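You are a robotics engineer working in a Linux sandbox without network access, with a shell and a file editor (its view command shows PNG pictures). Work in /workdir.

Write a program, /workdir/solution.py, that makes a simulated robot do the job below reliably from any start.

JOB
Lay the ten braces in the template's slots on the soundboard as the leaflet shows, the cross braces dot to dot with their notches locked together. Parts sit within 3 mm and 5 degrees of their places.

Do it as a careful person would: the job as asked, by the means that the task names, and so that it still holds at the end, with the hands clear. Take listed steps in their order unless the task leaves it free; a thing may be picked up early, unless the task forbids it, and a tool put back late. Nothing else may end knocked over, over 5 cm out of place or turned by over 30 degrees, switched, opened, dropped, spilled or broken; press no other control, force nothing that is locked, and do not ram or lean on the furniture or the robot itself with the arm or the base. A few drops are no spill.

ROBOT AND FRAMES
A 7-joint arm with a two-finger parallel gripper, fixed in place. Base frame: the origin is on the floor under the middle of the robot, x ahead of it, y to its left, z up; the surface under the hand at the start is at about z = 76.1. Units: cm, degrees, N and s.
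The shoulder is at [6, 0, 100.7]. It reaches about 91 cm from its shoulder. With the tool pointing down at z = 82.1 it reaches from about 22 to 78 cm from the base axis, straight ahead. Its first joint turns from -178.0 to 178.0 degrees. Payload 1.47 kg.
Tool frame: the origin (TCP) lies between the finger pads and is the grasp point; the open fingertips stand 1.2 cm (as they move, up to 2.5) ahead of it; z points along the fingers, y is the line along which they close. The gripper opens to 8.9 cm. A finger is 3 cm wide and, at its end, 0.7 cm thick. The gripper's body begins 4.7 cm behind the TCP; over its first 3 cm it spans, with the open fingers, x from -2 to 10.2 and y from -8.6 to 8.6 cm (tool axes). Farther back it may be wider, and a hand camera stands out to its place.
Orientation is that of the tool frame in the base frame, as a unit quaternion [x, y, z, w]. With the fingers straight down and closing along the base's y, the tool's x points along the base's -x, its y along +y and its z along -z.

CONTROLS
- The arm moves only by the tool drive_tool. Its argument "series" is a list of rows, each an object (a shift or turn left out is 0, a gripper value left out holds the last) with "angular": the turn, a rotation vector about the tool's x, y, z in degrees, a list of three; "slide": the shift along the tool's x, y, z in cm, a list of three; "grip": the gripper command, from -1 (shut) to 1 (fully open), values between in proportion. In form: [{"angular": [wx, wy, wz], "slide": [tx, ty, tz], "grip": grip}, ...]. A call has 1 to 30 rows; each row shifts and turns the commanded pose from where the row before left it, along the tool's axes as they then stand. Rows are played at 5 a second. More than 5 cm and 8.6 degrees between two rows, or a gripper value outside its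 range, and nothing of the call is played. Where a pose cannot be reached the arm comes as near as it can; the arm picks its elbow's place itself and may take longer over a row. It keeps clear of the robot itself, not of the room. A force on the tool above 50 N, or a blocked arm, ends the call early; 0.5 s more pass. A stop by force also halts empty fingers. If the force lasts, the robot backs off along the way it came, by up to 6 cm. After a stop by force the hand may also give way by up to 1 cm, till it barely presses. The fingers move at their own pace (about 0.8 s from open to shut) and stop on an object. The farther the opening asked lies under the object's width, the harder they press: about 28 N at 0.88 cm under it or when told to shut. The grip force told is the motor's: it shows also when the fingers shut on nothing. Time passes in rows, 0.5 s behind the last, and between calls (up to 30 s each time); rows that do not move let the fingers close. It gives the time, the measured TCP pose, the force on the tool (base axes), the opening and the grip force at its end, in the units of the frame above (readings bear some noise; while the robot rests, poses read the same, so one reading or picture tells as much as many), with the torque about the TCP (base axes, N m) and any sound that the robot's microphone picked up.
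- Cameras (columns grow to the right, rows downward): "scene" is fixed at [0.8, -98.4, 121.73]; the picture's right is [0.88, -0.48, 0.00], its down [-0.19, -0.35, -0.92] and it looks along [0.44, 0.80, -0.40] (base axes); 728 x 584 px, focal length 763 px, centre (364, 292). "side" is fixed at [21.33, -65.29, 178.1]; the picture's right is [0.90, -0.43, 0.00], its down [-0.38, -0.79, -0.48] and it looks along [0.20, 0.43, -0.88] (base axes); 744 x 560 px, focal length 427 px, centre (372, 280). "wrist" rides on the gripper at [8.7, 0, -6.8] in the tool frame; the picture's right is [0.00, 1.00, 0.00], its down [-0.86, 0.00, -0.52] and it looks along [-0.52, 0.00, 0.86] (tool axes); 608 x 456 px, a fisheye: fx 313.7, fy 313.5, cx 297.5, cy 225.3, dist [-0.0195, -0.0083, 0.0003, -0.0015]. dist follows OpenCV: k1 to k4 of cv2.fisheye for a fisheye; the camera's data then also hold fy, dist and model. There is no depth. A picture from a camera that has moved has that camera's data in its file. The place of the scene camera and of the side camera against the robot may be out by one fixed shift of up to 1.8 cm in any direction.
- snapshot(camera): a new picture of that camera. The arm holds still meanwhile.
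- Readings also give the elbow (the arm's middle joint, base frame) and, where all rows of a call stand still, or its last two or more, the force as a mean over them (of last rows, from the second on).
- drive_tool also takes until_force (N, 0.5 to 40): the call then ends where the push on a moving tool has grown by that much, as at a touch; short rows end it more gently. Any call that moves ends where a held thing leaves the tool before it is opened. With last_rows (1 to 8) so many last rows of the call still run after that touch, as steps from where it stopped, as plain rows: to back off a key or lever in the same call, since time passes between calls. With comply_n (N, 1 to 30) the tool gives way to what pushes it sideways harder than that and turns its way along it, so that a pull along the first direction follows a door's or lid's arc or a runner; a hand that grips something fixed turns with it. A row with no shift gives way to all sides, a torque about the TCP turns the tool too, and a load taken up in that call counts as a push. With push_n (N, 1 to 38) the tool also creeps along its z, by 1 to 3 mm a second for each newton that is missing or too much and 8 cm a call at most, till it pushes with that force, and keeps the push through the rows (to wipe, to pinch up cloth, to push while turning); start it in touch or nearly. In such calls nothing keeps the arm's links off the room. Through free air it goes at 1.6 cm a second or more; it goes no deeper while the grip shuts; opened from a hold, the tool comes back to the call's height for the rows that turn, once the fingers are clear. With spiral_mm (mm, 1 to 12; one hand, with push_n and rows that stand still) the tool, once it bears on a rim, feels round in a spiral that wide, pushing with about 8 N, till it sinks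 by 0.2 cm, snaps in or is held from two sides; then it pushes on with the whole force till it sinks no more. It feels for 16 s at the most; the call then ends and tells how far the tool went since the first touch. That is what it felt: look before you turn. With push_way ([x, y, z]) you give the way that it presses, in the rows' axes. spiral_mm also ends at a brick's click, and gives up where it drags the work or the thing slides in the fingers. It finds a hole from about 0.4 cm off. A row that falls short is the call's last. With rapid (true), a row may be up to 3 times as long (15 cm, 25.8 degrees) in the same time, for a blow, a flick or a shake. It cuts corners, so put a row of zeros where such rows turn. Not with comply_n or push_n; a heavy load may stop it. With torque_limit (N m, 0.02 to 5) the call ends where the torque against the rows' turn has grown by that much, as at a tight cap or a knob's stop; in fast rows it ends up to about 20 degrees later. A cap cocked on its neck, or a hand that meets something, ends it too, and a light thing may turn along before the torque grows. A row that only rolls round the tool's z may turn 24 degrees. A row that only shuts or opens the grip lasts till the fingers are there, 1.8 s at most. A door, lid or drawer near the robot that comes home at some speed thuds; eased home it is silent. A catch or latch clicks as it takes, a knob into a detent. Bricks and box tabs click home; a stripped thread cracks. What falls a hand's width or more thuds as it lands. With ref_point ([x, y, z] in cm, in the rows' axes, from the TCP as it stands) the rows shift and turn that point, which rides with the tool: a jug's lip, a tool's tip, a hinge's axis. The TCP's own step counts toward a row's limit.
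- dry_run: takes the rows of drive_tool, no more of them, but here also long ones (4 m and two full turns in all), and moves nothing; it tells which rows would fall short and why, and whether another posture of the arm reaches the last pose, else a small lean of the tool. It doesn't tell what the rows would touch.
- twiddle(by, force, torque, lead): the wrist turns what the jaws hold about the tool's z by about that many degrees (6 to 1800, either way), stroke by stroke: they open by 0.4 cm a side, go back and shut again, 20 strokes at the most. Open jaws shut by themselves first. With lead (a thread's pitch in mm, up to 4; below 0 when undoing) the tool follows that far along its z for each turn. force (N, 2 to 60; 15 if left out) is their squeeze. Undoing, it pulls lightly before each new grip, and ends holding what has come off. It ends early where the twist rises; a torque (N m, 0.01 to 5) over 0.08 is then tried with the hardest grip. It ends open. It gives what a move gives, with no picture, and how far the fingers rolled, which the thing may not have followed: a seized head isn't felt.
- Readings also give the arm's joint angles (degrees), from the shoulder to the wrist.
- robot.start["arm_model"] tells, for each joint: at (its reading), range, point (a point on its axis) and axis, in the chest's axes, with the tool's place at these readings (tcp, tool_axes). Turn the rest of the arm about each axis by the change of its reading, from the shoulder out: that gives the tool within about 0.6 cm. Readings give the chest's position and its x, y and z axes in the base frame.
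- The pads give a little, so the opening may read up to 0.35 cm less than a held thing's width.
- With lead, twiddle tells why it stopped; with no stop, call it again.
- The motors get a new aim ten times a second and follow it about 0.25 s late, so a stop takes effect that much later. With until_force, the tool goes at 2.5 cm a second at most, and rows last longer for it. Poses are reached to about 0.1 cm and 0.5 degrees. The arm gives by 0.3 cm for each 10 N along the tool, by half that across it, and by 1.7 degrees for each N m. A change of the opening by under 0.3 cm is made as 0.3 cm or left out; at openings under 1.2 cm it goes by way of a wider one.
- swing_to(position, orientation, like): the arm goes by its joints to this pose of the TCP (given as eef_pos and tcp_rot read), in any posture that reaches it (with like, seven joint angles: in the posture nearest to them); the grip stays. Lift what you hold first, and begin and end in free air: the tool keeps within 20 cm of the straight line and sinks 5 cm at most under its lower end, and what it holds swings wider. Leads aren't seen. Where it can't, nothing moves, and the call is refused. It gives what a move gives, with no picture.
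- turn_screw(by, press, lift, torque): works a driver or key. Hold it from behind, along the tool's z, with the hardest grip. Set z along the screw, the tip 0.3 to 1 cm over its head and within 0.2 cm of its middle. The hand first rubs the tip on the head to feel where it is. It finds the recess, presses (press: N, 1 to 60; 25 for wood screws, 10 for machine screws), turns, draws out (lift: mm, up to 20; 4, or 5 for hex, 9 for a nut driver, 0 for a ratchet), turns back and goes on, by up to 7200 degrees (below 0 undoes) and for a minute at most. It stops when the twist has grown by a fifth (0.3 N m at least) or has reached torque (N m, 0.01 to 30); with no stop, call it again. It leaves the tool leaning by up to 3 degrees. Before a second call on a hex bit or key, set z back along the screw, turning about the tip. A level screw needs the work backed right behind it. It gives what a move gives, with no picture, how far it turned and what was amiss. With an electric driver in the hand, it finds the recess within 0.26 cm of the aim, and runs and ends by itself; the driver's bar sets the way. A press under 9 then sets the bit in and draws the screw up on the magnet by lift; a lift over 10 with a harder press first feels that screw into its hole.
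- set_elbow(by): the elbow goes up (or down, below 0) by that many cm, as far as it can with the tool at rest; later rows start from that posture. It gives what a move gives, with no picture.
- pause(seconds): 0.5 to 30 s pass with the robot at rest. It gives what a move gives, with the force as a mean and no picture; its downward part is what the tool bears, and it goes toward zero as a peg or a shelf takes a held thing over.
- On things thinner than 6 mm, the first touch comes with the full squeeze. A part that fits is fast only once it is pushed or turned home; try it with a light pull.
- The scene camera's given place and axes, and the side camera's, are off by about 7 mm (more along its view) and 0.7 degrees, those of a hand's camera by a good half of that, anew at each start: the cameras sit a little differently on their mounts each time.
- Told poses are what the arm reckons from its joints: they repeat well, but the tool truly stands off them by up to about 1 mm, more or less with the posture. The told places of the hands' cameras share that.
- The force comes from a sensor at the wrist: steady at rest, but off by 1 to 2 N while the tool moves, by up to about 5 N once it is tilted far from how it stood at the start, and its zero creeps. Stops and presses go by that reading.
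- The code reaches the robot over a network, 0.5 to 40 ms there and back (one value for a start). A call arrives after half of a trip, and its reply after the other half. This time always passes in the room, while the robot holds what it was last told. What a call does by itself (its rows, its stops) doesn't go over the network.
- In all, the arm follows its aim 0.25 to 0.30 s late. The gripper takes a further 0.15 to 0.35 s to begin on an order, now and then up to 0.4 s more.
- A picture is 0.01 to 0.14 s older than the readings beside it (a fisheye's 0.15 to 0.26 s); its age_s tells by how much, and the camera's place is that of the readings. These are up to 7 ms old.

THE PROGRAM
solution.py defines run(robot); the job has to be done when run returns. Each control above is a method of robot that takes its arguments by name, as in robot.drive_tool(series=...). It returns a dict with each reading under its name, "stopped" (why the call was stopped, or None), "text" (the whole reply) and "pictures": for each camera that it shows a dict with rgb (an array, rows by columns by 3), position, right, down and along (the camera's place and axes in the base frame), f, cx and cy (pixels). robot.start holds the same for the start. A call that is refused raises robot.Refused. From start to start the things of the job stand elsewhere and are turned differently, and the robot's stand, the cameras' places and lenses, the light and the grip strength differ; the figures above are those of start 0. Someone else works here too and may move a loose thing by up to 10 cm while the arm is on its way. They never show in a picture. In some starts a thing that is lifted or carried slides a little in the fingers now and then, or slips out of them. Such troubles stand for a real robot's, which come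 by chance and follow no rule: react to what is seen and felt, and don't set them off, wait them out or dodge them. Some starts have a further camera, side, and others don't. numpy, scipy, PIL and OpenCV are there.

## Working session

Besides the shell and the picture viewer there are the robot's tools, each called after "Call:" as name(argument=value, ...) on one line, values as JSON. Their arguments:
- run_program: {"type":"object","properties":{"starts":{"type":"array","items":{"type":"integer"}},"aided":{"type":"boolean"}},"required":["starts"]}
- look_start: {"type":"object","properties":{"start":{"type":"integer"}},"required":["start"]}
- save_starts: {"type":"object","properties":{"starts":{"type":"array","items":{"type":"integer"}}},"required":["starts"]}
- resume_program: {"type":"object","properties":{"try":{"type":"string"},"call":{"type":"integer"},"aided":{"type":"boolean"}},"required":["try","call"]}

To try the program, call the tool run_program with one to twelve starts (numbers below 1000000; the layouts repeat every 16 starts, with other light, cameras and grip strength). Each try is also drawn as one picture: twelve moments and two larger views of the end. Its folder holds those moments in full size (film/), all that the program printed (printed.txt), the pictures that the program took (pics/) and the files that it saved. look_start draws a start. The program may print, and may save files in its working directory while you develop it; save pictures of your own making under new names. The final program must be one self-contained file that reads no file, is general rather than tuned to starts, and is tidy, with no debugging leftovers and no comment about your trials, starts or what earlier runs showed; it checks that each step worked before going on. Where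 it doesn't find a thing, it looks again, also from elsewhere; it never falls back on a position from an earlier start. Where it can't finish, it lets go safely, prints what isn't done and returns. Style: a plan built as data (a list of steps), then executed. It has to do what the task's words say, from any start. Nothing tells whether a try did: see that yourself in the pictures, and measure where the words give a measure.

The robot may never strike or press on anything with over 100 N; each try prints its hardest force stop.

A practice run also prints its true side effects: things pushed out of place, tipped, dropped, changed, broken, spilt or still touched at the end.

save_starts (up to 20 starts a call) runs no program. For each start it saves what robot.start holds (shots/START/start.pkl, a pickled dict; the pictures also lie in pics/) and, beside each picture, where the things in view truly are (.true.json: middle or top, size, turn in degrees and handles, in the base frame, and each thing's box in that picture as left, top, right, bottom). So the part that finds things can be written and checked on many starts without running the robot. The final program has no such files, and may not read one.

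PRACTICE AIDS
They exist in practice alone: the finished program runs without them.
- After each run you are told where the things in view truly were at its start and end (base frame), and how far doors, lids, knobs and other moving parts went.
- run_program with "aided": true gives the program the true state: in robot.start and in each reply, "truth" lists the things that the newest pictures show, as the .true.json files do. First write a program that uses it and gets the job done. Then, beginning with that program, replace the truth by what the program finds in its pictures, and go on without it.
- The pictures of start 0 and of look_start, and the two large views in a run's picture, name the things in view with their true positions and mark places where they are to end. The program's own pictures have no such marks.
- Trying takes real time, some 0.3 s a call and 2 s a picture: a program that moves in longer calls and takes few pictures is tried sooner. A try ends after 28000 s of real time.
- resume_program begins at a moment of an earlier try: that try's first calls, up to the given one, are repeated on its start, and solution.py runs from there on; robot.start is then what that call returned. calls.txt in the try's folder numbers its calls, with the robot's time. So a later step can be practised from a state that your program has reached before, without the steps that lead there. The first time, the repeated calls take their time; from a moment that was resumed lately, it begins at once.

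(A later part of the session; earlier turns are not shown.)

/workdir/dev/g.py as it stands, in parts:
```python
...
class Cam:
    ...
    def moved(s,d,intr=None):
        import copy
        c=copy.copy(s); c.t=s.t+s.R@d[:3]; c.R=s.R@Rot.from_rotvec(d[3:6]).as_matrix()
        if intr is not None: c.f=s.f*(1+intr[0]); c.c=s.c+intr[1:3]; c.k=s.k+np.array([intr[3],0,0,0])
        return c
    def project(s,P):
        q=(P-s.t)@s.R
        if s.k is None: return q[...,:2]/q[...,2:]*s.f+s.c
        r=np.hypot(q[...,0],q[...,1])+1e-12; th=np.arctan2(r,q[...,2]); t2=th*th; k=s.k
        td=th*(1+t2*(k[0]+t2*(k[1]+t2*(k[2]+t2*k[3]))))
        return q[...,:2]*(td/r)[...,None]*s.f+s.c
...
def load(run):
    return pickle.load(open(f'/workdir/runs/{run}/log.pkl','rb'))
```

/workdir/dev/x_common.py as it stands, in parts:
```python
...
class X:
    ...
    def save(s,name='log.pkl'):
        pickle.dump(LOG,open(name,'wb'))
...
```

View /tmp/a.png

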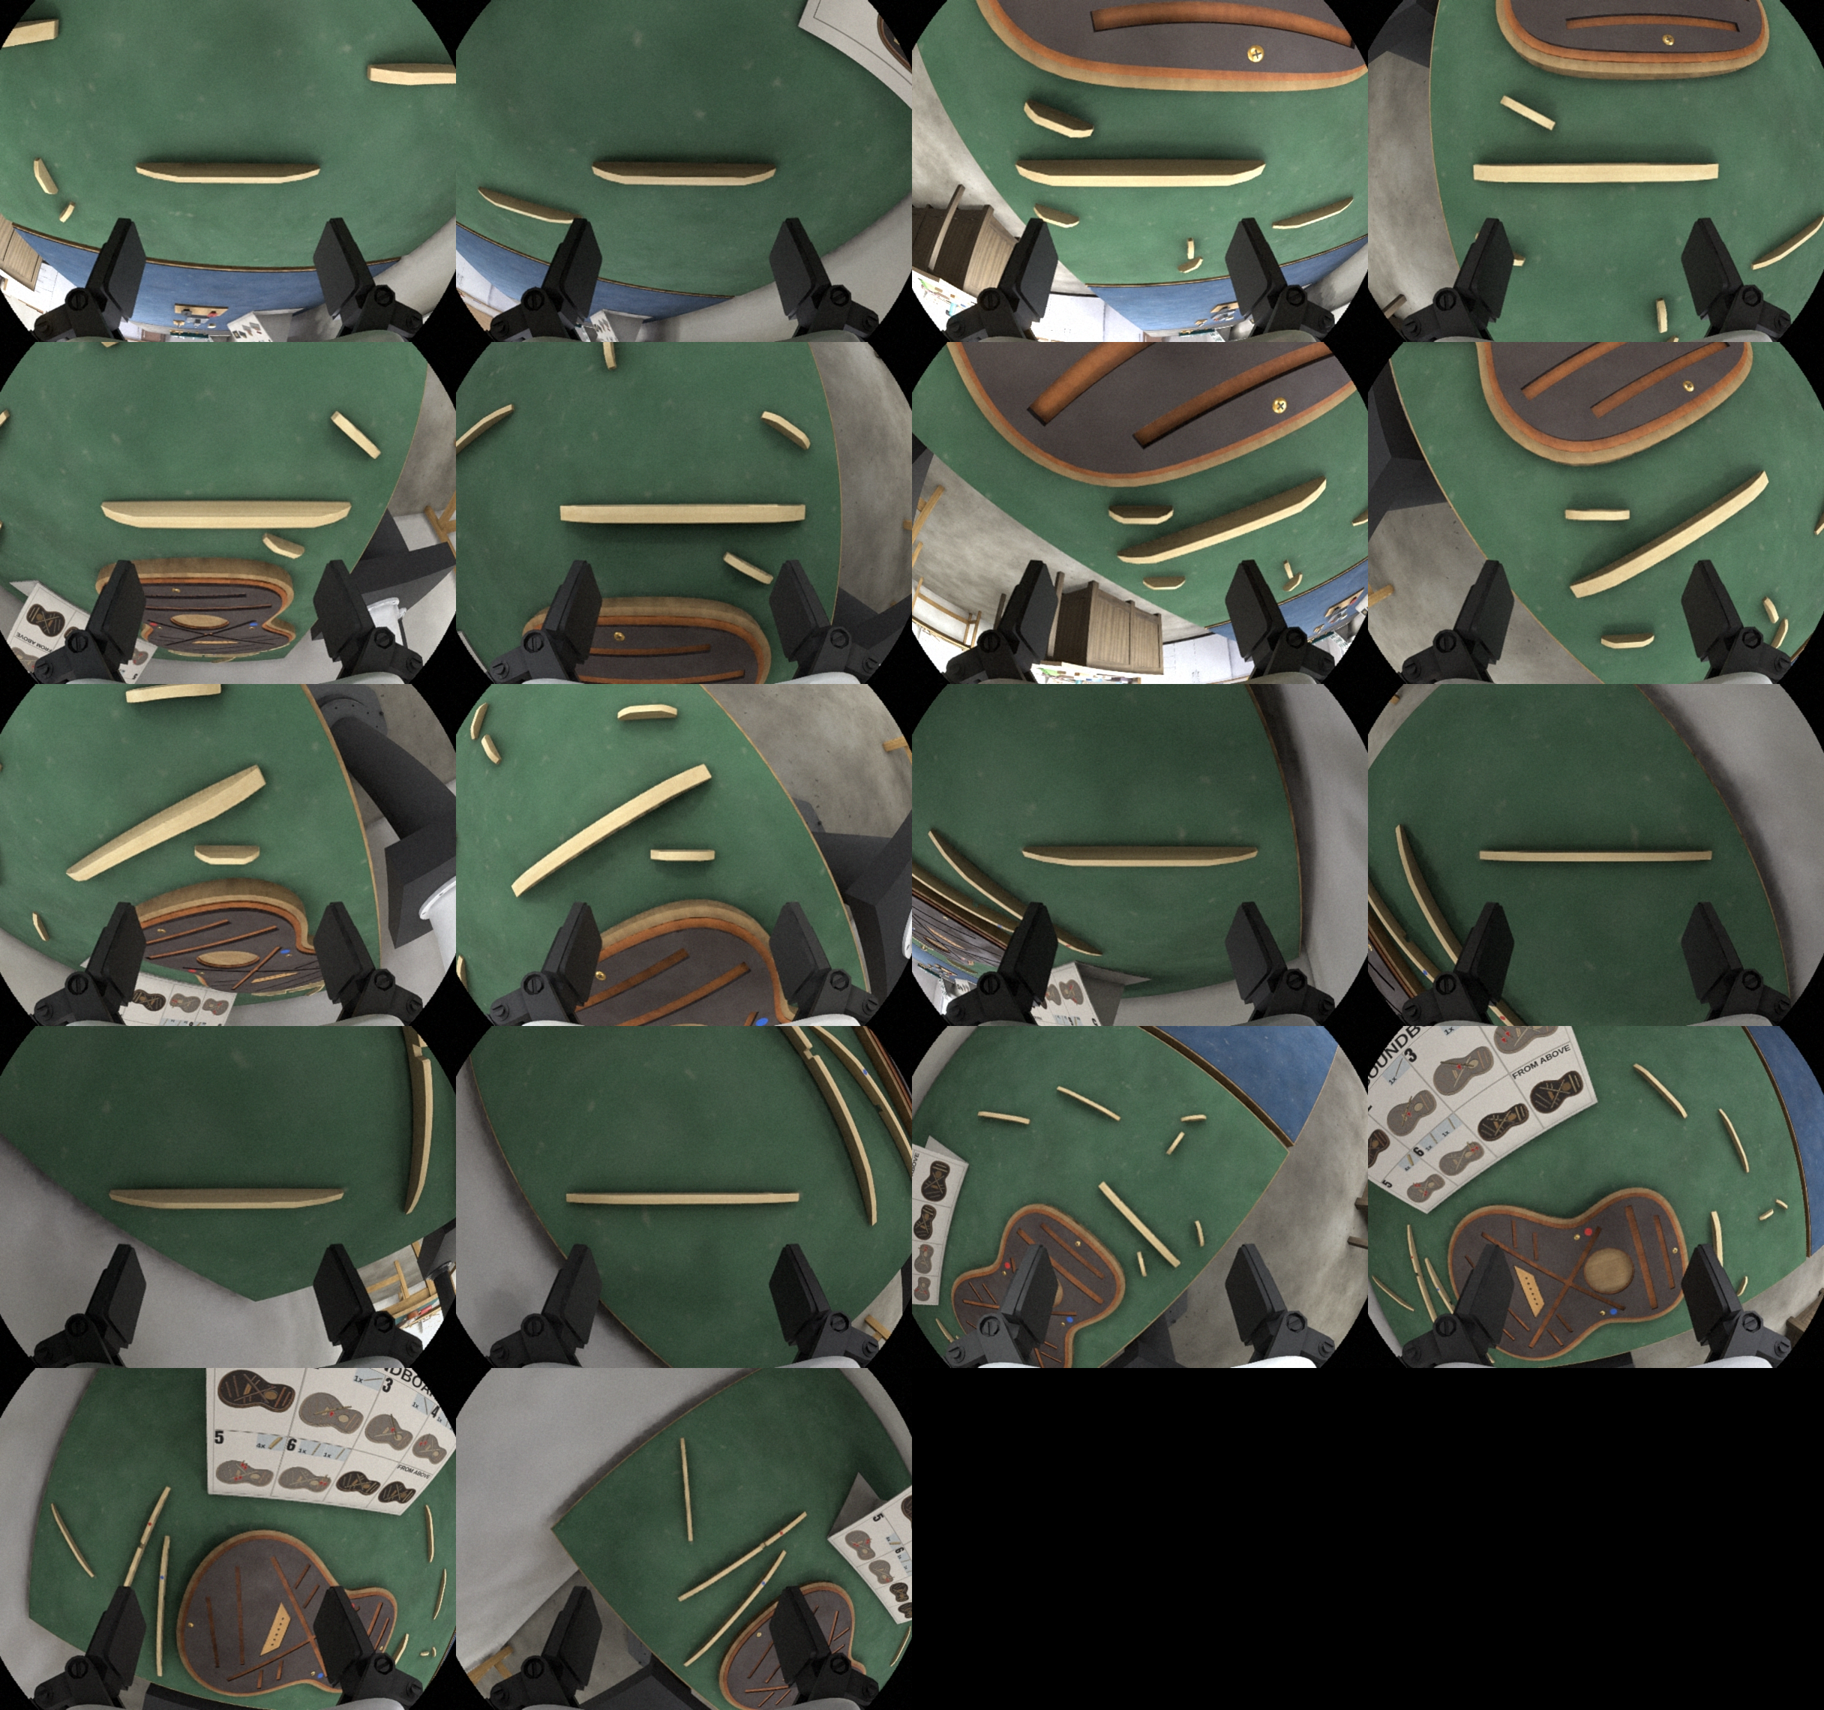

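View /tmp/b.png

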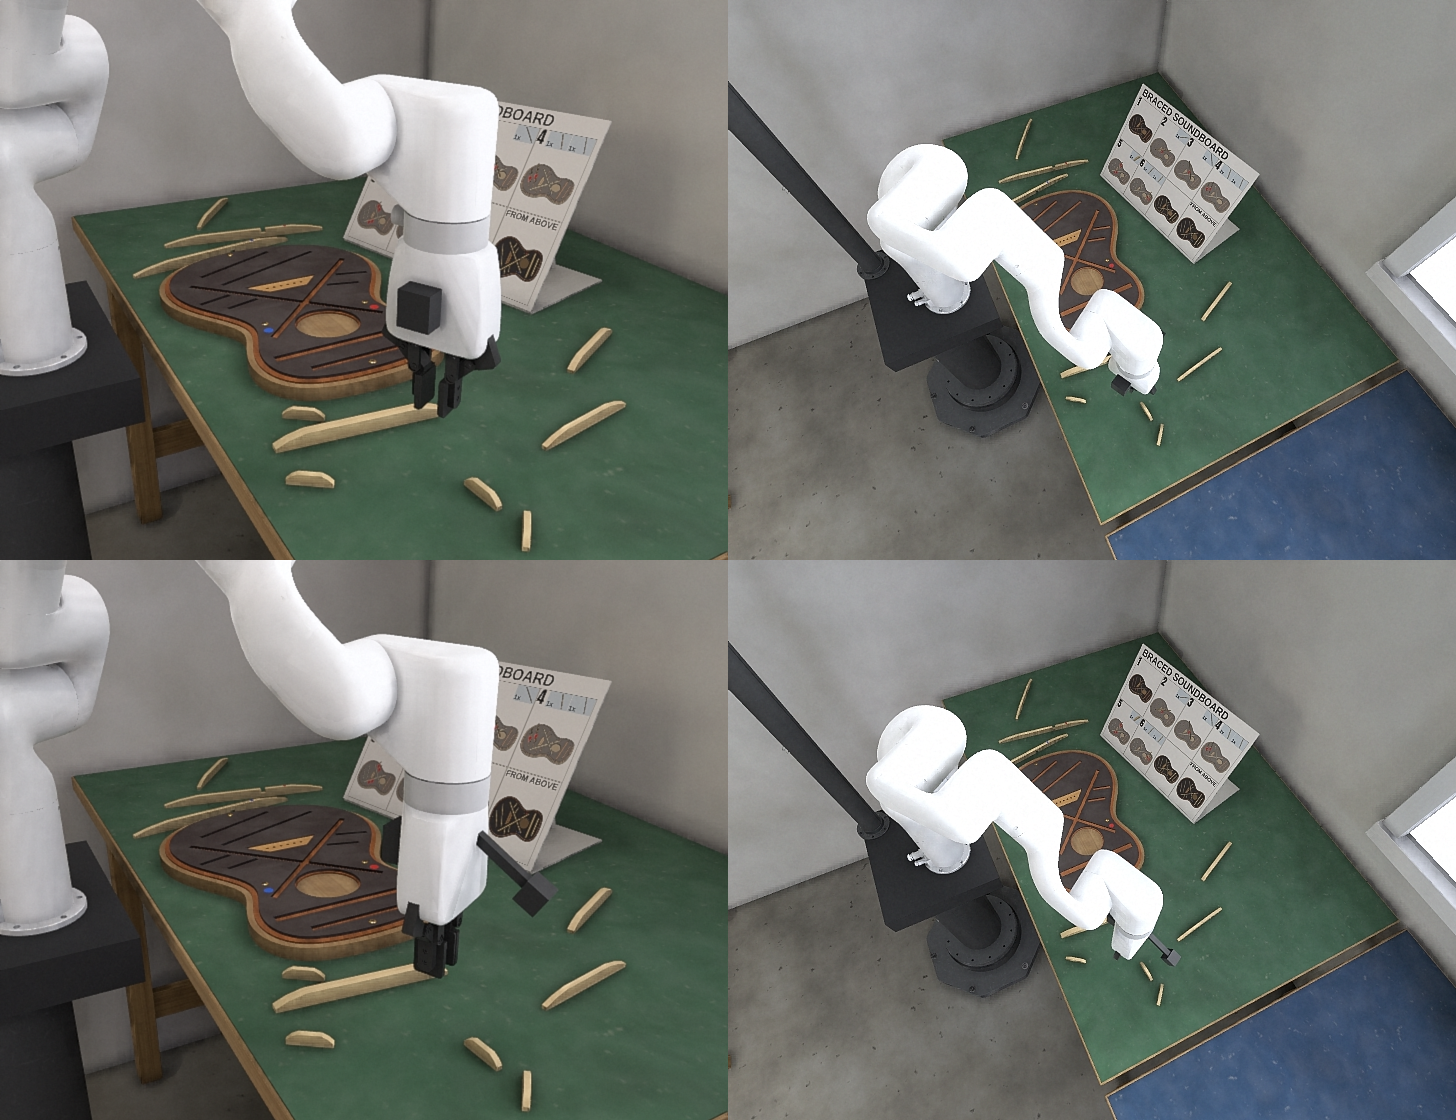

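```bash
cd /workdir; cat > /tmp/v.py <<'E'
import sys,json; sys.path.insert(0,'/workdir/dev')
from g import *
he=pickle.load(open('dev/ba.pkl','rb'))[0]
T=json.load(open('shots/0/pics/000_side.true.json'))
T=T if isinstance(T,list) else T['things']
for t in T: print(t)
T={t['name']:t for t in T}
L=load('008_start0'); L5=load('005_start0')
def side(c,t,res=0.02,half=15.5):
    a=np.radians(t['yaw']); u=np.array([np.cos(a),np.sin(a),0]); n=np.array([-u[1],u[0],0]); ce=np.array(t['centre'])*[1,1,0]
    W=min(t['size'][:2]); s=np.sign((c.t-ce)@n)
    xs=np.arange(-half,half,res); zs=np.arange(76.4,73.6,-res); X,Z=np.meshgrid(xs,zs)
    P=ce+X[...,None]*u+s*n*W/2+Z[...,None]*np.array([0,0,1]); uv=c.project(P).astype(np.float32)
    im=np.clip(cv2.remap(c.rgb,uv[...,0],uv[...,1],cv2.INTER_CUBIC)*1.4,0,255).astype(np.uint8)
    for x in range(-15,16): cv2.line(im,(int((x+half)/res),0),(int((x+half)/res),8 if x%5 else 16),(255,255,0))
    return im
ims=[]
for i in (4,5,6,10,14): ims.append(side(Cam(L[i][1]['pictures']['wrist']).moved(he),T[L[i][0]]))
for i in range(21,27):
    ims.append(side(Cam(L5[i][1]['pictures']['wrist']).moved(he),T['blue-dotted cross brace' if i<24 else 'red-dotted cross brace']))
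Image.fromarray(np.vstack(ims)).save('/tmp/a.png')
E
python3 /tmp/v.py
```

```text
{'name': 'red-dotted cross brace', 'centre': [46.1, 29.1, 74.8], 'size': [29.5, 0.8, 1.6], 'yaw': -7.0, 'tilt': 0, 'foot_top_z': [74.0, 75.6], 'box': [271, 164, 335, 184]}
{'name': 'blue-dotted cross brace', 'centre': [37.8, 22.1, 74.8], 'size': [29.5, 0.8, 1.6], 'yaw': 10.0, 'tilt': 0, 'foot_top_z': [74.0, 75.6], 'box': [257, 175, 337, 220]}
{'name': 'long tone bar', 'centre': [45.5, 45.5, 74.7], 'size': [19.1, 0.7, 1.4], 'yaw': 54.0, 'tilt': 0, 'foot_top_z': [74.0, 75.4], 'box': [288, 136, 298, 160]}
{'name': 'short tone bar', 'centre': [57.5, -46.6, 74.7], 'size': [14.4, 0.7, 1.4], 'yaw': -170.0, 'tilt': 0, 'foot_top_z': [74.0, 75.4], 'box': [449, 347, 494, 382]}
{'name': 'wide transverse brace', 'centre': [35.1, -35.6, 74.8], 'size': [20.4, 1.2, 1.7], 'yaw': -7.0, 'tilt': 0, 'foot_top_z': [74.0, 75.7], 'box': [332, 348, 411, 378]}
{'name': 'narrow transverse brace', 'centre': [70.9, -33.5, 74.7], 'size': [14.4, 0.9, 1.5], 'yaw': 26.0, 'tilt': 0, 'foot_top_z': [74.0, 75.5], 'box': [473, 282, 504, 321]}
{'name': 'finger brace', 'centre': [40.3, -56.9, 74.7], 'size': [4.8, 0.7, 1.4], 'yaw': 50.0, 'tilt': 0, 'foot_top_z': [74.0, 75.3], 'box': [429, 424, 435, 446]}
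{'name': 'finger brace', 'centre': [25.9, -41.3, 74.7], 'size': [4.8, 0.7, 1.4], 'yaw': 145.0, 'tilt': 0, 'foot_top_z': [74.0, 75.3], 'box': [338, 397, 358, 403]}
{'name': 'finger brace', 'centre': [39.9, -50.9, 74.7], 'size': [4.8, 0.7, 1.4], 'yaw': 95.0, 'tilt': 0, 'foot_top_z': [74.0, 75.3], 'box': [412, 402, 425, 421]}
{'name': 'finger brace', 'centre': [30.3, -30.3, 74.7], 'size': [4.8, 0.7, 1.4], 'yaw': -36.0, 'tilt': 0, 'foot_top_z': [74.0, 75.3], 'box': [337, 349, 356, 356]}
{'name': 'leaflet', 'centre': [75.8, 1.8, 87.3], 'size': [42.0, 19.3, 26.5], 'yaw': -77.0, 'tilt': 0, 'foot_top_z': [74.0, 100.5], 'box': [372, 84, 532, 264]}
```

View /tmp/a.png

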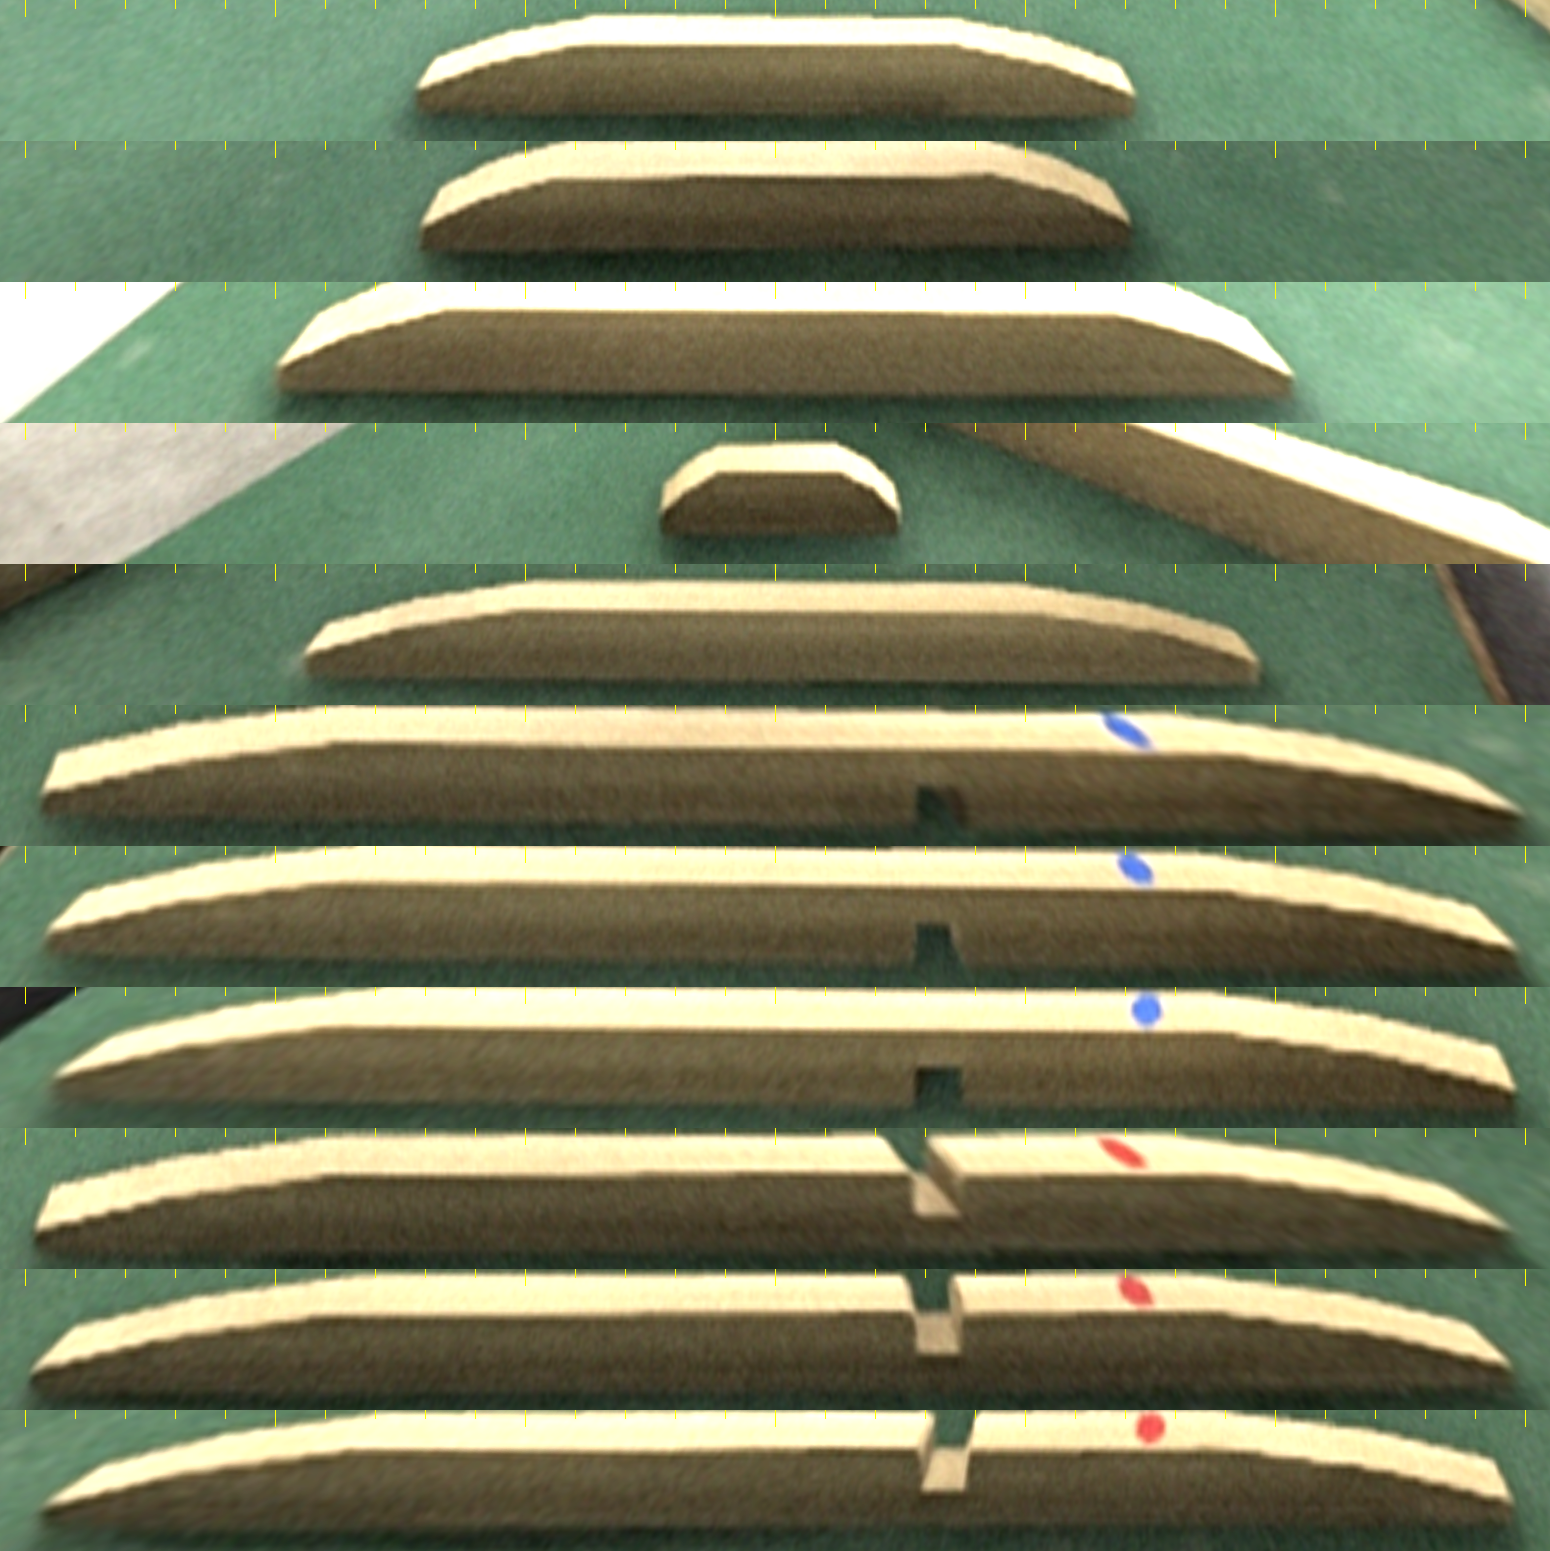

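```bash
cd /workdir; cat > /tmp/v.py <<'E'
import sys,json; sys.path.insert(0,'/workdir/dev')
from g import *
L=load('006_start0')
print([(i,t) for i,(t,d,l) in enumerate(L)])
ims=[d['pictures']['wrist']['rgb'] for t,d,l in L if 'hover' in t or 'held' in t or 'down' in t]
g=np.vstack([np.hstack(ims[i:i+3]) for i in range(0,len(ims),3)])
Image.fromarray(g).save('/tmp/a.png')
E
python3 /tmp/v.py
```

```text
[(0, 'micro zero'), (1, 'micro zero'), (2, 'micro y 0.02'), (3, 'micro y 0.02'), (4, 'micro y 0.02'), (5, 'micro y -0.02'), (6, 'micro y 0.05'), (7, 'micro y 0.05'), (8, 'micro y -0.05'), (9, 'micro y -0.05'), (10, 'micro y 0.1'), (11, 'micro y -0.1'), (12, 'micro y 0.3'), (13, 'micro y -0.3'), (14, 'micro yaw 0.1'), (15, 'micro yaw 0.1'), (16, 'micro yaw -0.1'), (17, 'micro yaw 0.3'), (18, 'micro yaw -0.3'), (19, 'micro yaw 1'), (20, 'micro yaw -1'), (21, 'micro z 0.1'), (22, 'micro z 0.2'), (23, 'micro z 0.3'), (24, 'micro z 0.5'), (25, 'micro z 1'), (26, 'micro z -1'), (27, 'micro z 2'), (28, 'micro z -2'), (29, 'micro z 5x0.2 uf'), (30, 'micro z 5x0.2 uf'), (31, 'above'), (32, 'near'), (33, 'at'), (34, 'held'), (35, 'lifted'), (36, 'hover'), (37, 'hover'), (38, 'down'), (39, 'done'), (40, 'above'), (41, 'near'), (42, 'at'), (43, 'held'), (44, 'lifted'), (45, 'hover'), (46, 'hover'), (47, 'down'), (48, 'done'), (49, 'above'), (50, 'near'), (51, 'at'), (52, 'held'), (53, 'lifted'), (54, 'hover'), (55, 'hover'), (56, 'down'), (57, 'done')]Traceback (most recent call last):
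  File "/tmp/v.py", line 5, in <module>
    ims=[d['pictures']['wrist']['rgb'] for t,d,l in L if 'hover' in t or 'held' in t or 'down' in t]
         ~~~~~~~~~~~~~^^^^^^^^^
KeyError: 'wrist'
```

View /tmp/a.png

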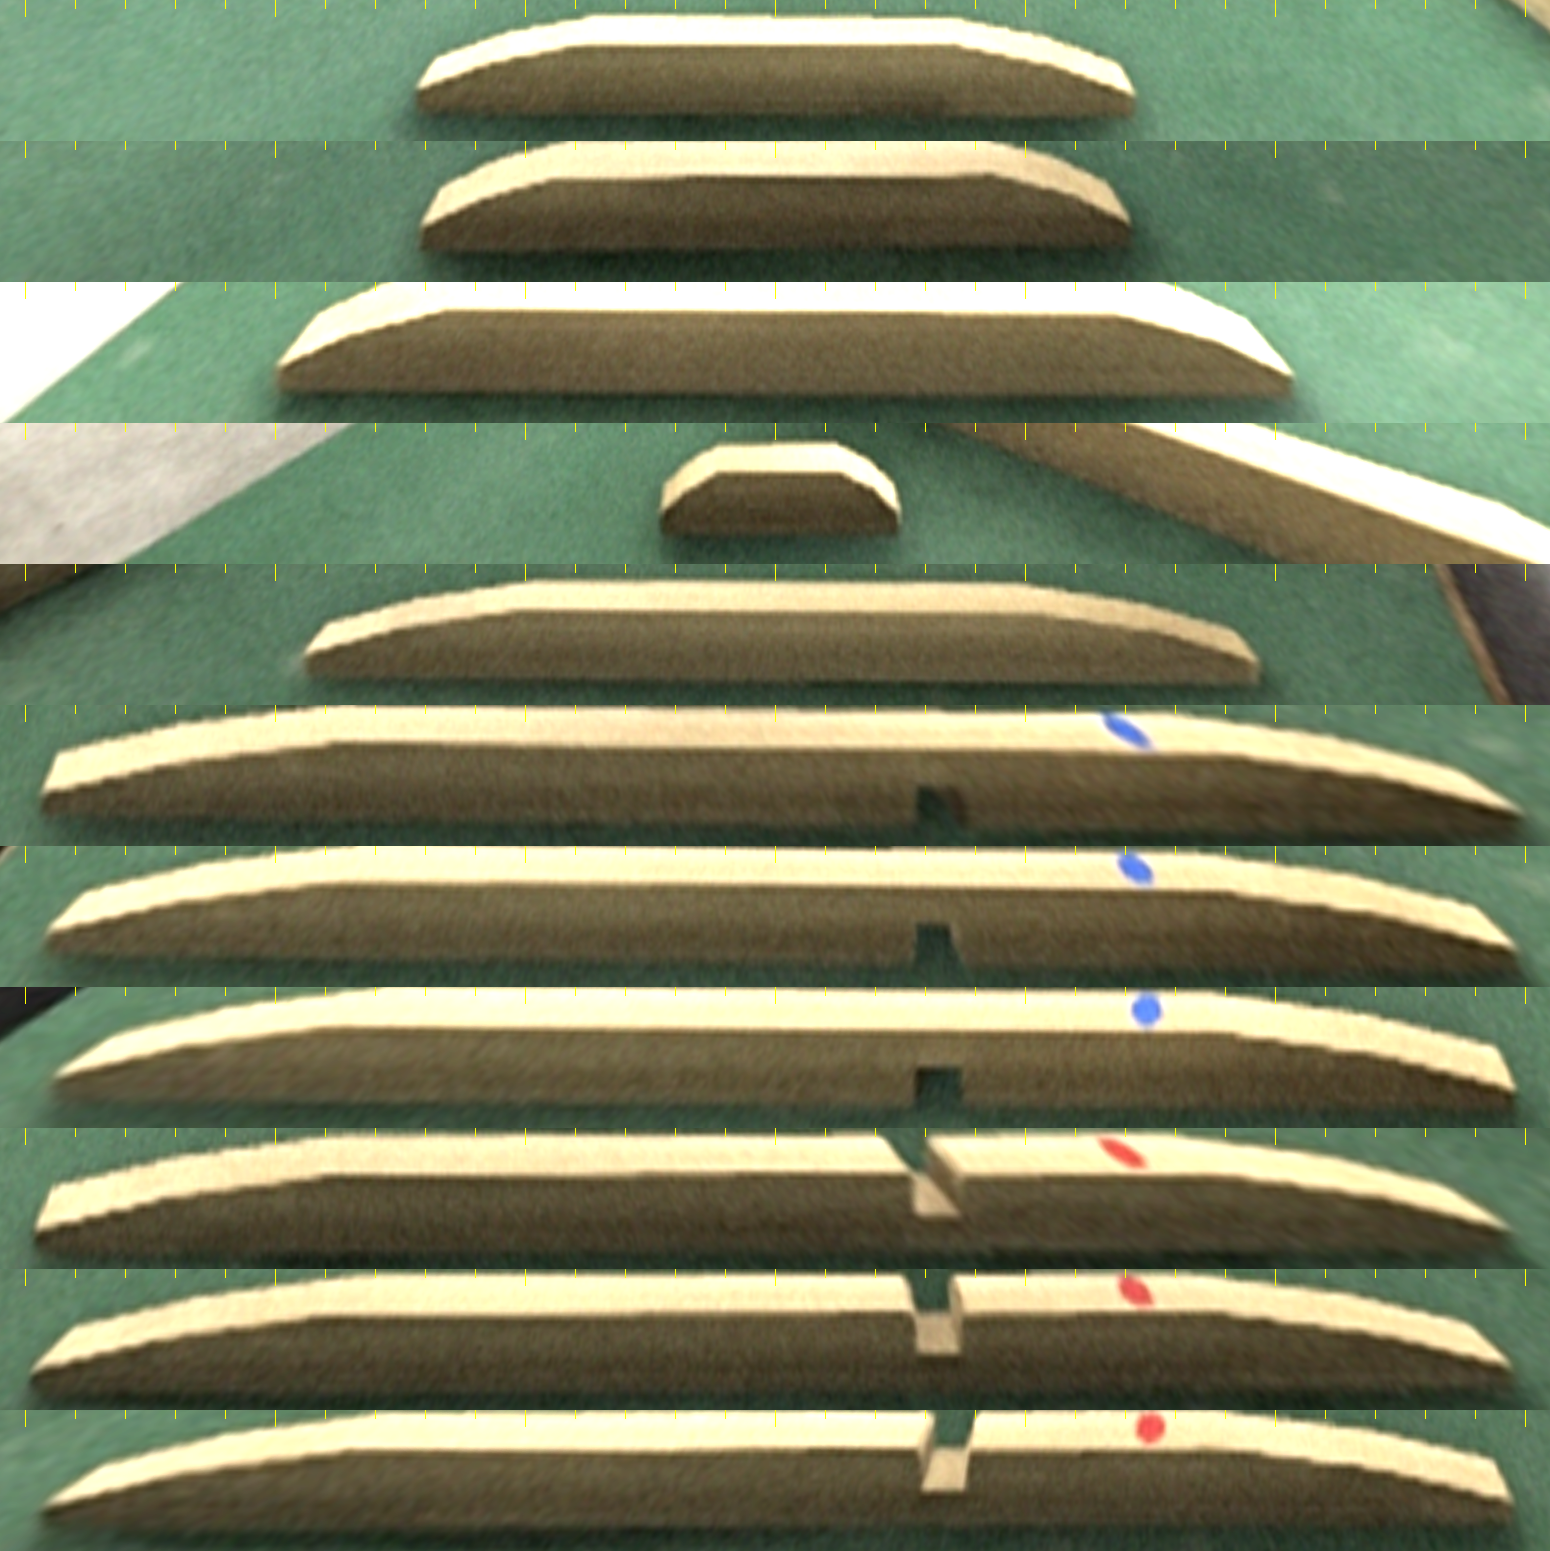

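```bash
cd /workdir; cat > /tmp/v.py <<'E'
import sys,json; sys.path.insert(0,'/workdir/dev')
from g import *
L=load('006_start0')
ims=[L[i][1]['pictures']['wrist']['rgb'] for i in (34,36,38,43,45,47,52,54,56)]
g=np.vstack([np.hstack(ims[i:i+3]) for i in range(0,len(ims),3)])
Image.fromarray(g).save('/tmp/a.png')
c0=Cam(L[0][1]['pictures']['wrist'])
T=np.array([[0,-0.8557,-0.5175],[1,0,0],[0,-0.5175,0.8557]])
def tool(c):
    R=c.R@T.T; return c.t-R@np.array([8.66,0,-6.75]),R
p0,R0=tool(c0)
for i in range(31):
    p,R=tool(Cam(L[i][1]['pictures']['wrist'])); print(L[i][0].ljust(20),R0.T@(p-p0),np.degrees(Rot.from_matrix(R0.T@R).as_rotvec()),L[i][2]['joint angles'] if 'joint angles' in L[i][2] else '')
print(L[5][1].keys(), L[5][1]['text']); print(L[38][2]['text'])
E
python3 /tmp/v.py
```

```text
micro zero           [0. 0. 0.] [-0. -0. -0.] [-12.2, -4.5, 6.2, 145.2, 0.6, 39.4, -6.3]
micro zero           [ 0. -0. -0.] [ 0.    -0.     0.003] [-12.2, -4.5, 6.2, 145.2, 0.6, 39.4, -6.3]
micro y 0.02         [ 0. -0. -0.] [ 0.    -0.     0.003] [-12.2, -4.5, 6.2, 145.2, 0.6, 39.4, -6.3]
micro y 0.02         [ 0. -0. -0.] [ 0.    -0.     0.003] [-12.2, -4.5, 6.2, 145.2, 0.6, 39.4, -6.3]
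micro y 0.02         [ 0.    -0.001  0.   ] [-0.001  0.     0.005] [-12.2, -4.5, 6.2, 145.2, 0.6, 39.4, -6.3]
micro y -0.02        [-0. -0. -0.] [ 0.    -0.002  0.003] [-12.2, -4.5, 6.2, 145.2, 0.6, 39.4, -6.3]
micro y 0.05         [-0.001 -0.    -0.001] [-0.    -0.005  0.003] [-12.2, -4.5, 6.2, 145.2, 0.6, 39.4, -6.3]
micro y 0.05         [0.053 0.137 0.023] [0.009 0.016 0.011] [-12.3, -4.4, 6.0, 145.1, 0.6, 39.4, -6.4]
micro y -0.05        [0.022 0.    0.013] [ 0.006  0.021 -0.008] [-12.2, -4.5, 6.2, 145.2, 0.6, 39.4, -6.3]
micro y -0.05        [0.023 0.008 0.013] [0.012 0.021 0.003] [-12.2, -4.5, 6.1, 145.2, 0.6, 39.4, -6.3]
micro y 0.1          [0.043 0.135 0.023] [0.021 0.016 0.014] [-12.3, -4.4, 6.0, 145.1, 0.6, 39.4, -6.5]
micro y -0.1         [-0.029 -0.009  0.001] [ 0.006  0.008 -0.008] [-12.2, -4.5, 6.1, 145.2, 0.6, 39.4, -6.3]
micro y 0.3          [0.002 0.257 0.001] [0.008 0.003 0.016] [-12.3, -4.5, 5.9, 145.1, 0.6, 39.4, -6.6]
micro y -0.3         [ 0.022 -0.002 -0.007] [0.011 0.019 0.003] [-12.2, -4.5, 6.1, 145.2, 0.6, 39.4, -6.3]
micro yaw 0.1        [ 0.021  0.005 -0.008] [0.017 0.011 0.017] [-12.2, -4.5, 6.1, 145.2, 0.6, 39.4, -6.3]
micro yaw 0.1        [ 0.022  0.005 -0.008] [0.017 0.016 0.017] [-12.2, -4.5, 6.1, 145.2, 0.6, 39.4, -6.3]
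micro yaw -0.1       [ 0.022  0.005 -0.008] [0.017 0.016 0.017] [-12.2, -4.5, 6.1, 145.2, 0.6, 39.4, -6.3]
micro yaw 0.3        [ 0.022  0.005 -0.008] [0.016 0.016 0.019] [-12.2, -4.5, 6.1, 145.2, 0.6, 39.4, -6.3]
micro yaw -0.3       [ 0.022  0.005 -0.008] [0.017 0.016 0.017] [-12.2, -4.5, 6.1, 145.2, 0.6, 39.4, -6.3]
micro yaw 1          [0.023 0.044 0.011] [0.005 0.006 1.027] [-12.2, -4.5, 6.1, 145.2, 0.6, 39.4, -5.3]
micro yaw -1         [0.013 0.051 0.003] [ 0.015  0.021 -0.018] [-12.1, -4.5, 6.1, 145.2, 0.6, 39.4, -6.3]
micro z 0.1          [0.011 0.039 0.111] [ 0.007  0.008 -0.001] [-12.1, -4.3, 6.1, 145.2, 0.6, 39.2, -6.3]
micro z 0.2          [0.011 0.056 0.339] [ 0.009 -0.005  0.011] [-12.1, -4.0, 6.1, 145.3, 0.6, 38.8, -6.3]
micro z 0.3          [0.04  0.038 0.637] [ 0.003 -0.021 -0.   ] [-12.1, -3.5, 6.1, 145.4, 0.5, 38.2, -6.2]
micro z 0.5          [ 0.015 -0.014  1.162] [ 0.01   0.016 -0.001] [-12.1, -2.8, 6.1, 145.8, 0.4, 37.2, -6.1]
micro z 1            [ 0.034 -0.008  2.127] [ 0.009 -0.018  0.011] [-12.1, -1.3, 6.1, 146.1, 0.1, 35.3, -5.9]
micro z -1           [ 0.008 -0.017  1.146] [0.01  0.041 0.018] [-12.1, -2.9, 6.1, 145.8, 0.4, 37.2, -6.1]
micro z 2            [-0.024 -0.05   3.155] [ 0.008 -0.03   0.014] [-12.0, 0.2, 6.0, 146.6, -0.2, 33.4, -5.6]
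micro z -2           [ 0.011 -0.003  1.119] [-0.001  0.062  0.005] [-12.0, -3.0, 6.0, 145.8, 0.4, 37.2, -6.0]
micro z 5x0.2 uf     [ 0.037 -0.008  2.211] [0.002 0.008 0.012] [-12.0, -1.2, 5.9, 146.1, 0.1, 35.2, -5.8]
micro z 5x0.2 uf     [ 0.056 -0.014  3.136] [ 0.022 -0.024  0.021] [-12.0, 0.3, 5.9, 146.4, -0.2, 33.4, -5.6]
dict_keys(['stopped', 'text', 'taken', 'truth', 'pictures']) taken
time_s: 60.4
eef_pos: [39.28, -4.24, 79.22]
tcp_rot: [0.923, -0.384, 0.0, -0.001]
ft_force: [-0.4, -0.5, 0.3]
wrist_torque: [-0.03, -0.14, 0.0]
finger_gap: 0.81
finger_force: 27.8
joint angles: [-7.5, -4.7, 0.2, 156.3, 0.2, 28.4, 37.7]
elbow: [8.8, -0.31, 130.31]
joints allow a turn about the tool's z of: [140.0, -210.0]
chest position: [0.02, 0.01, 100.7]
chest axes: [[1.0, 0.0, 0.0], [0.0, 1.0, 0.0], [0.0, 0.0, 1.0]]
stopped in row 12: the force on the tool changed by as much as was asked; the commanded pose now lies on the row's line, as far along as the tool got
```

View /tmp/a.png

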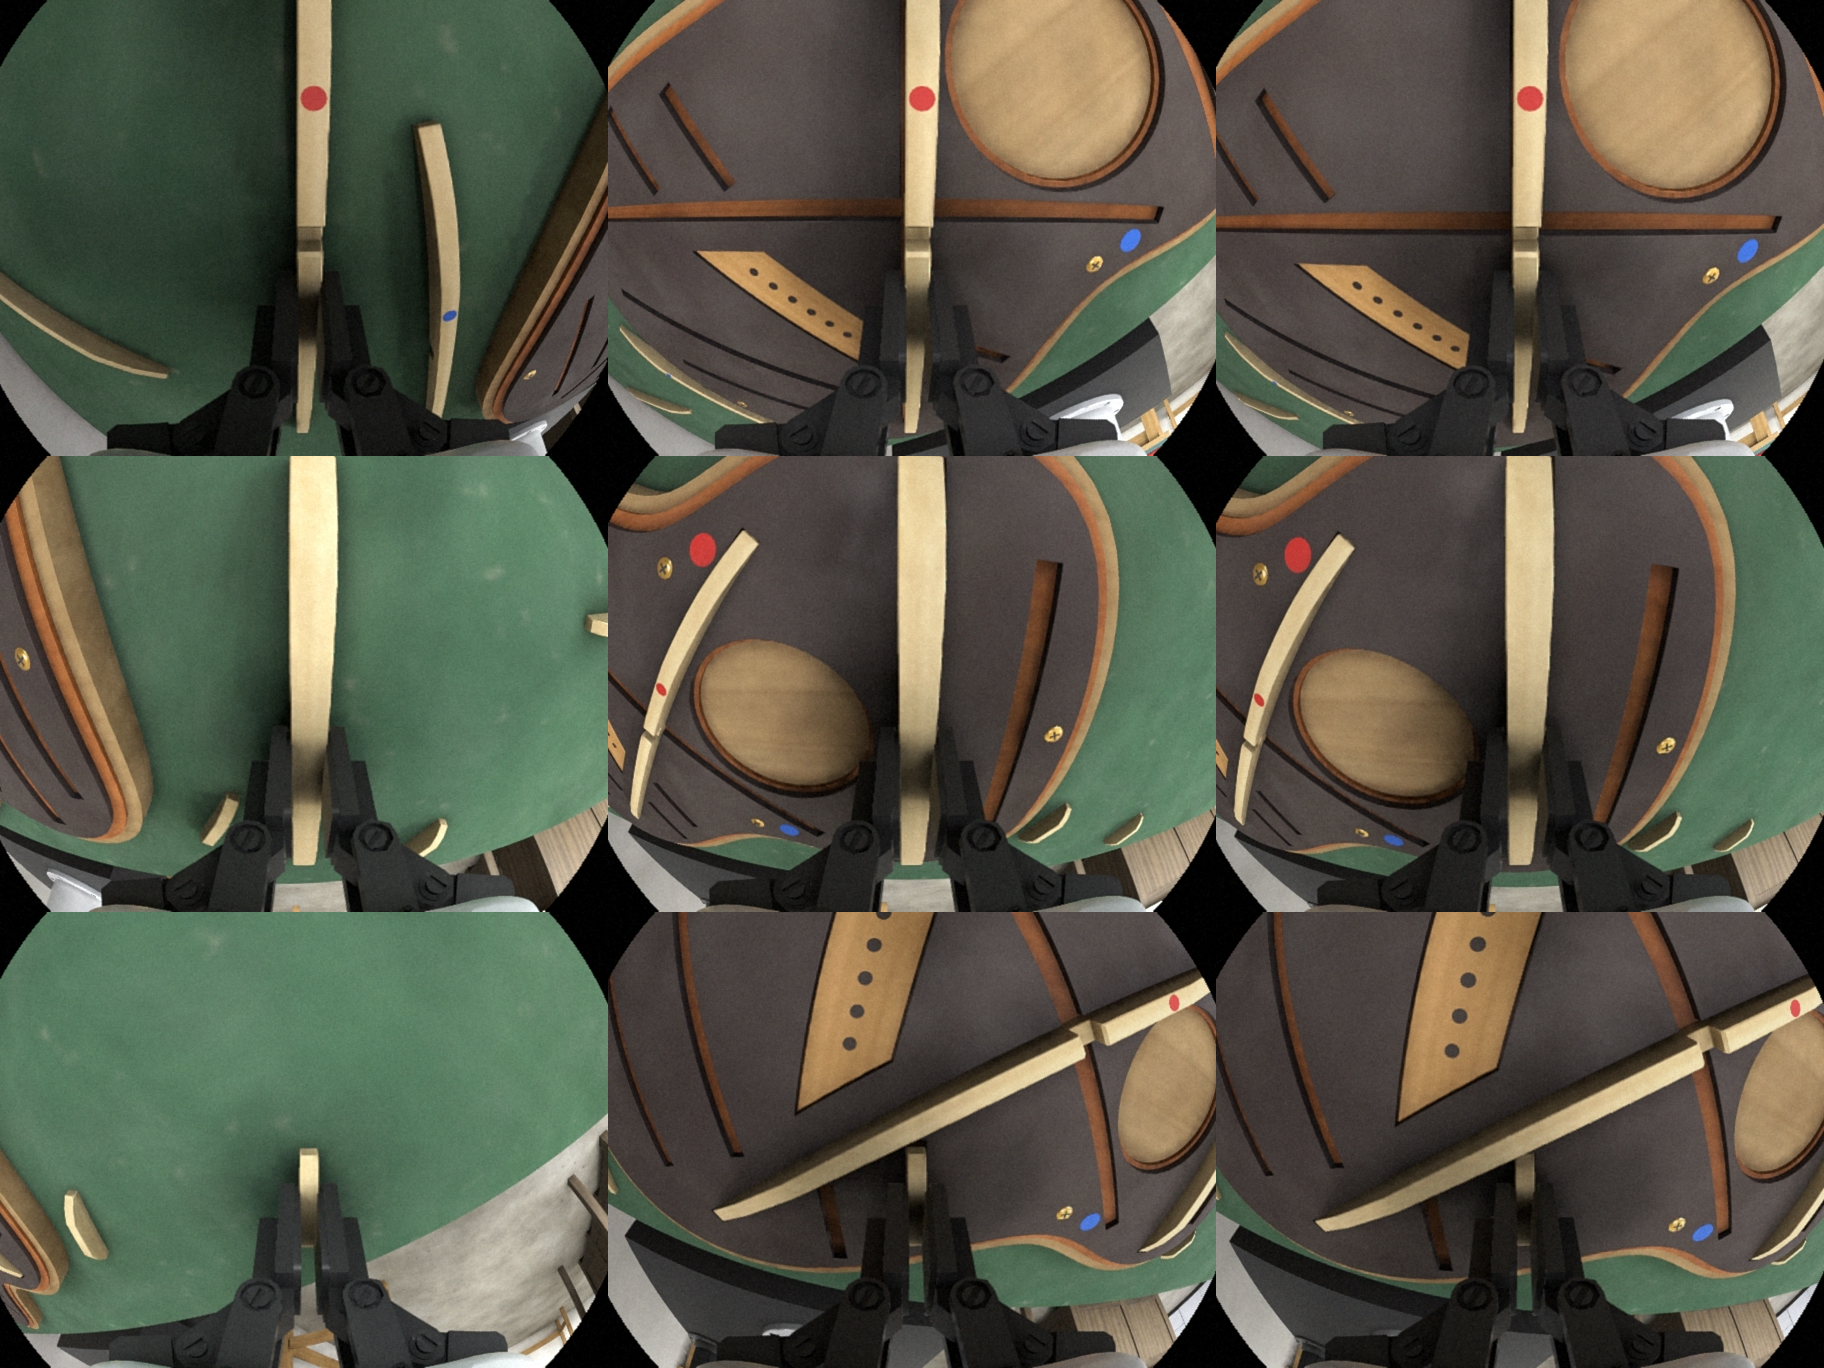

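```bash
cd /workdir; cut -c1-140 runs/007_start0/printed.txt | head -120; head -c 1500 runs/007_start0/calls.txt
```

```text
1 4.1 s swing_to
2 4.8 s drive_tool
3 5.6 s drive_tool
4 6.3 s drive_tool
5 7.0 s drive_tool
6 7.8 s drive_tool
7 8.5 s drive_tool
8 9.2 s drive_tool
9 10.0 s drive_tool
10 10.7 s drive_tool
11 11.5 s drive_tool
12 12.2 s drive_tool
13 12.9 s drive_tool
14 13.7 s drive_tool
15 14.4 s drive_tool
16 15.2 s drive_tool
17 15.9 s drive_tool
18 16.6 s drive_tool
19 17.4 s drive_tool
20 18.1 s drive_tool
21 18.8 s drive_tool
22 19.6 s drive_tool
23 20.3 s drive_tool
24 21.1 s drive_tool
25 21.8 s drive_tool
26 22.5 s drive_tool
27 23.3 s drive_tool
28 24.0 s drive_tool
29 24.8 s drive_tool
30 25.5 s drive_tool
31 26.2 s drive_tool
32 27.0 s drive_tool
33 27.7 s drive_tool
34 28.4 s drive_tool
35 29.2 s drive_tool
36 29.9 s drive_tool
37 30.6 s drive_tool
38 31.4 s drive_tool
39 32.1 s drive_tool
40 32.9 s drive_tool
41 33.6 s drive_tool
42 34.3 s drive_tool
43 35.1 s drive_tool
44 35.8 s drive_tool
45 36.6 s drive_tool
46 37.3 s drive_tool
47 38.0 s drive_tool
48 38.8 s drive_tool
49 39.5 s drive_tool
50 40.2 s drive_tool
51 41.0 s drive_tool
52 41.7 s drive_tool
53 42.5 s drive_tool
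54 43.2 s drive_tool
55 43.9 s drive_tool
56 44.7 s drive_tool
57 45.4 s drive_tool
58 46.1 s drive_tool
59 46.9 s drive_tool
60 47.6 s drive_tool
61 48.4 s drive_tool
62 49.1 s drive_tool
63 49.8 s drive_tool
64 50.6 s drive_tool
65 51.3 s drive_tool
66 52.0 s drive_tool
67 52.8 s drive_tool
68 53.5 s drive_tool
69 54.3 s drive_tool
70 55.0 s drive_tool
71 55.7 s drive_tool
72 56.5 s drive_tool
73 57.2
```

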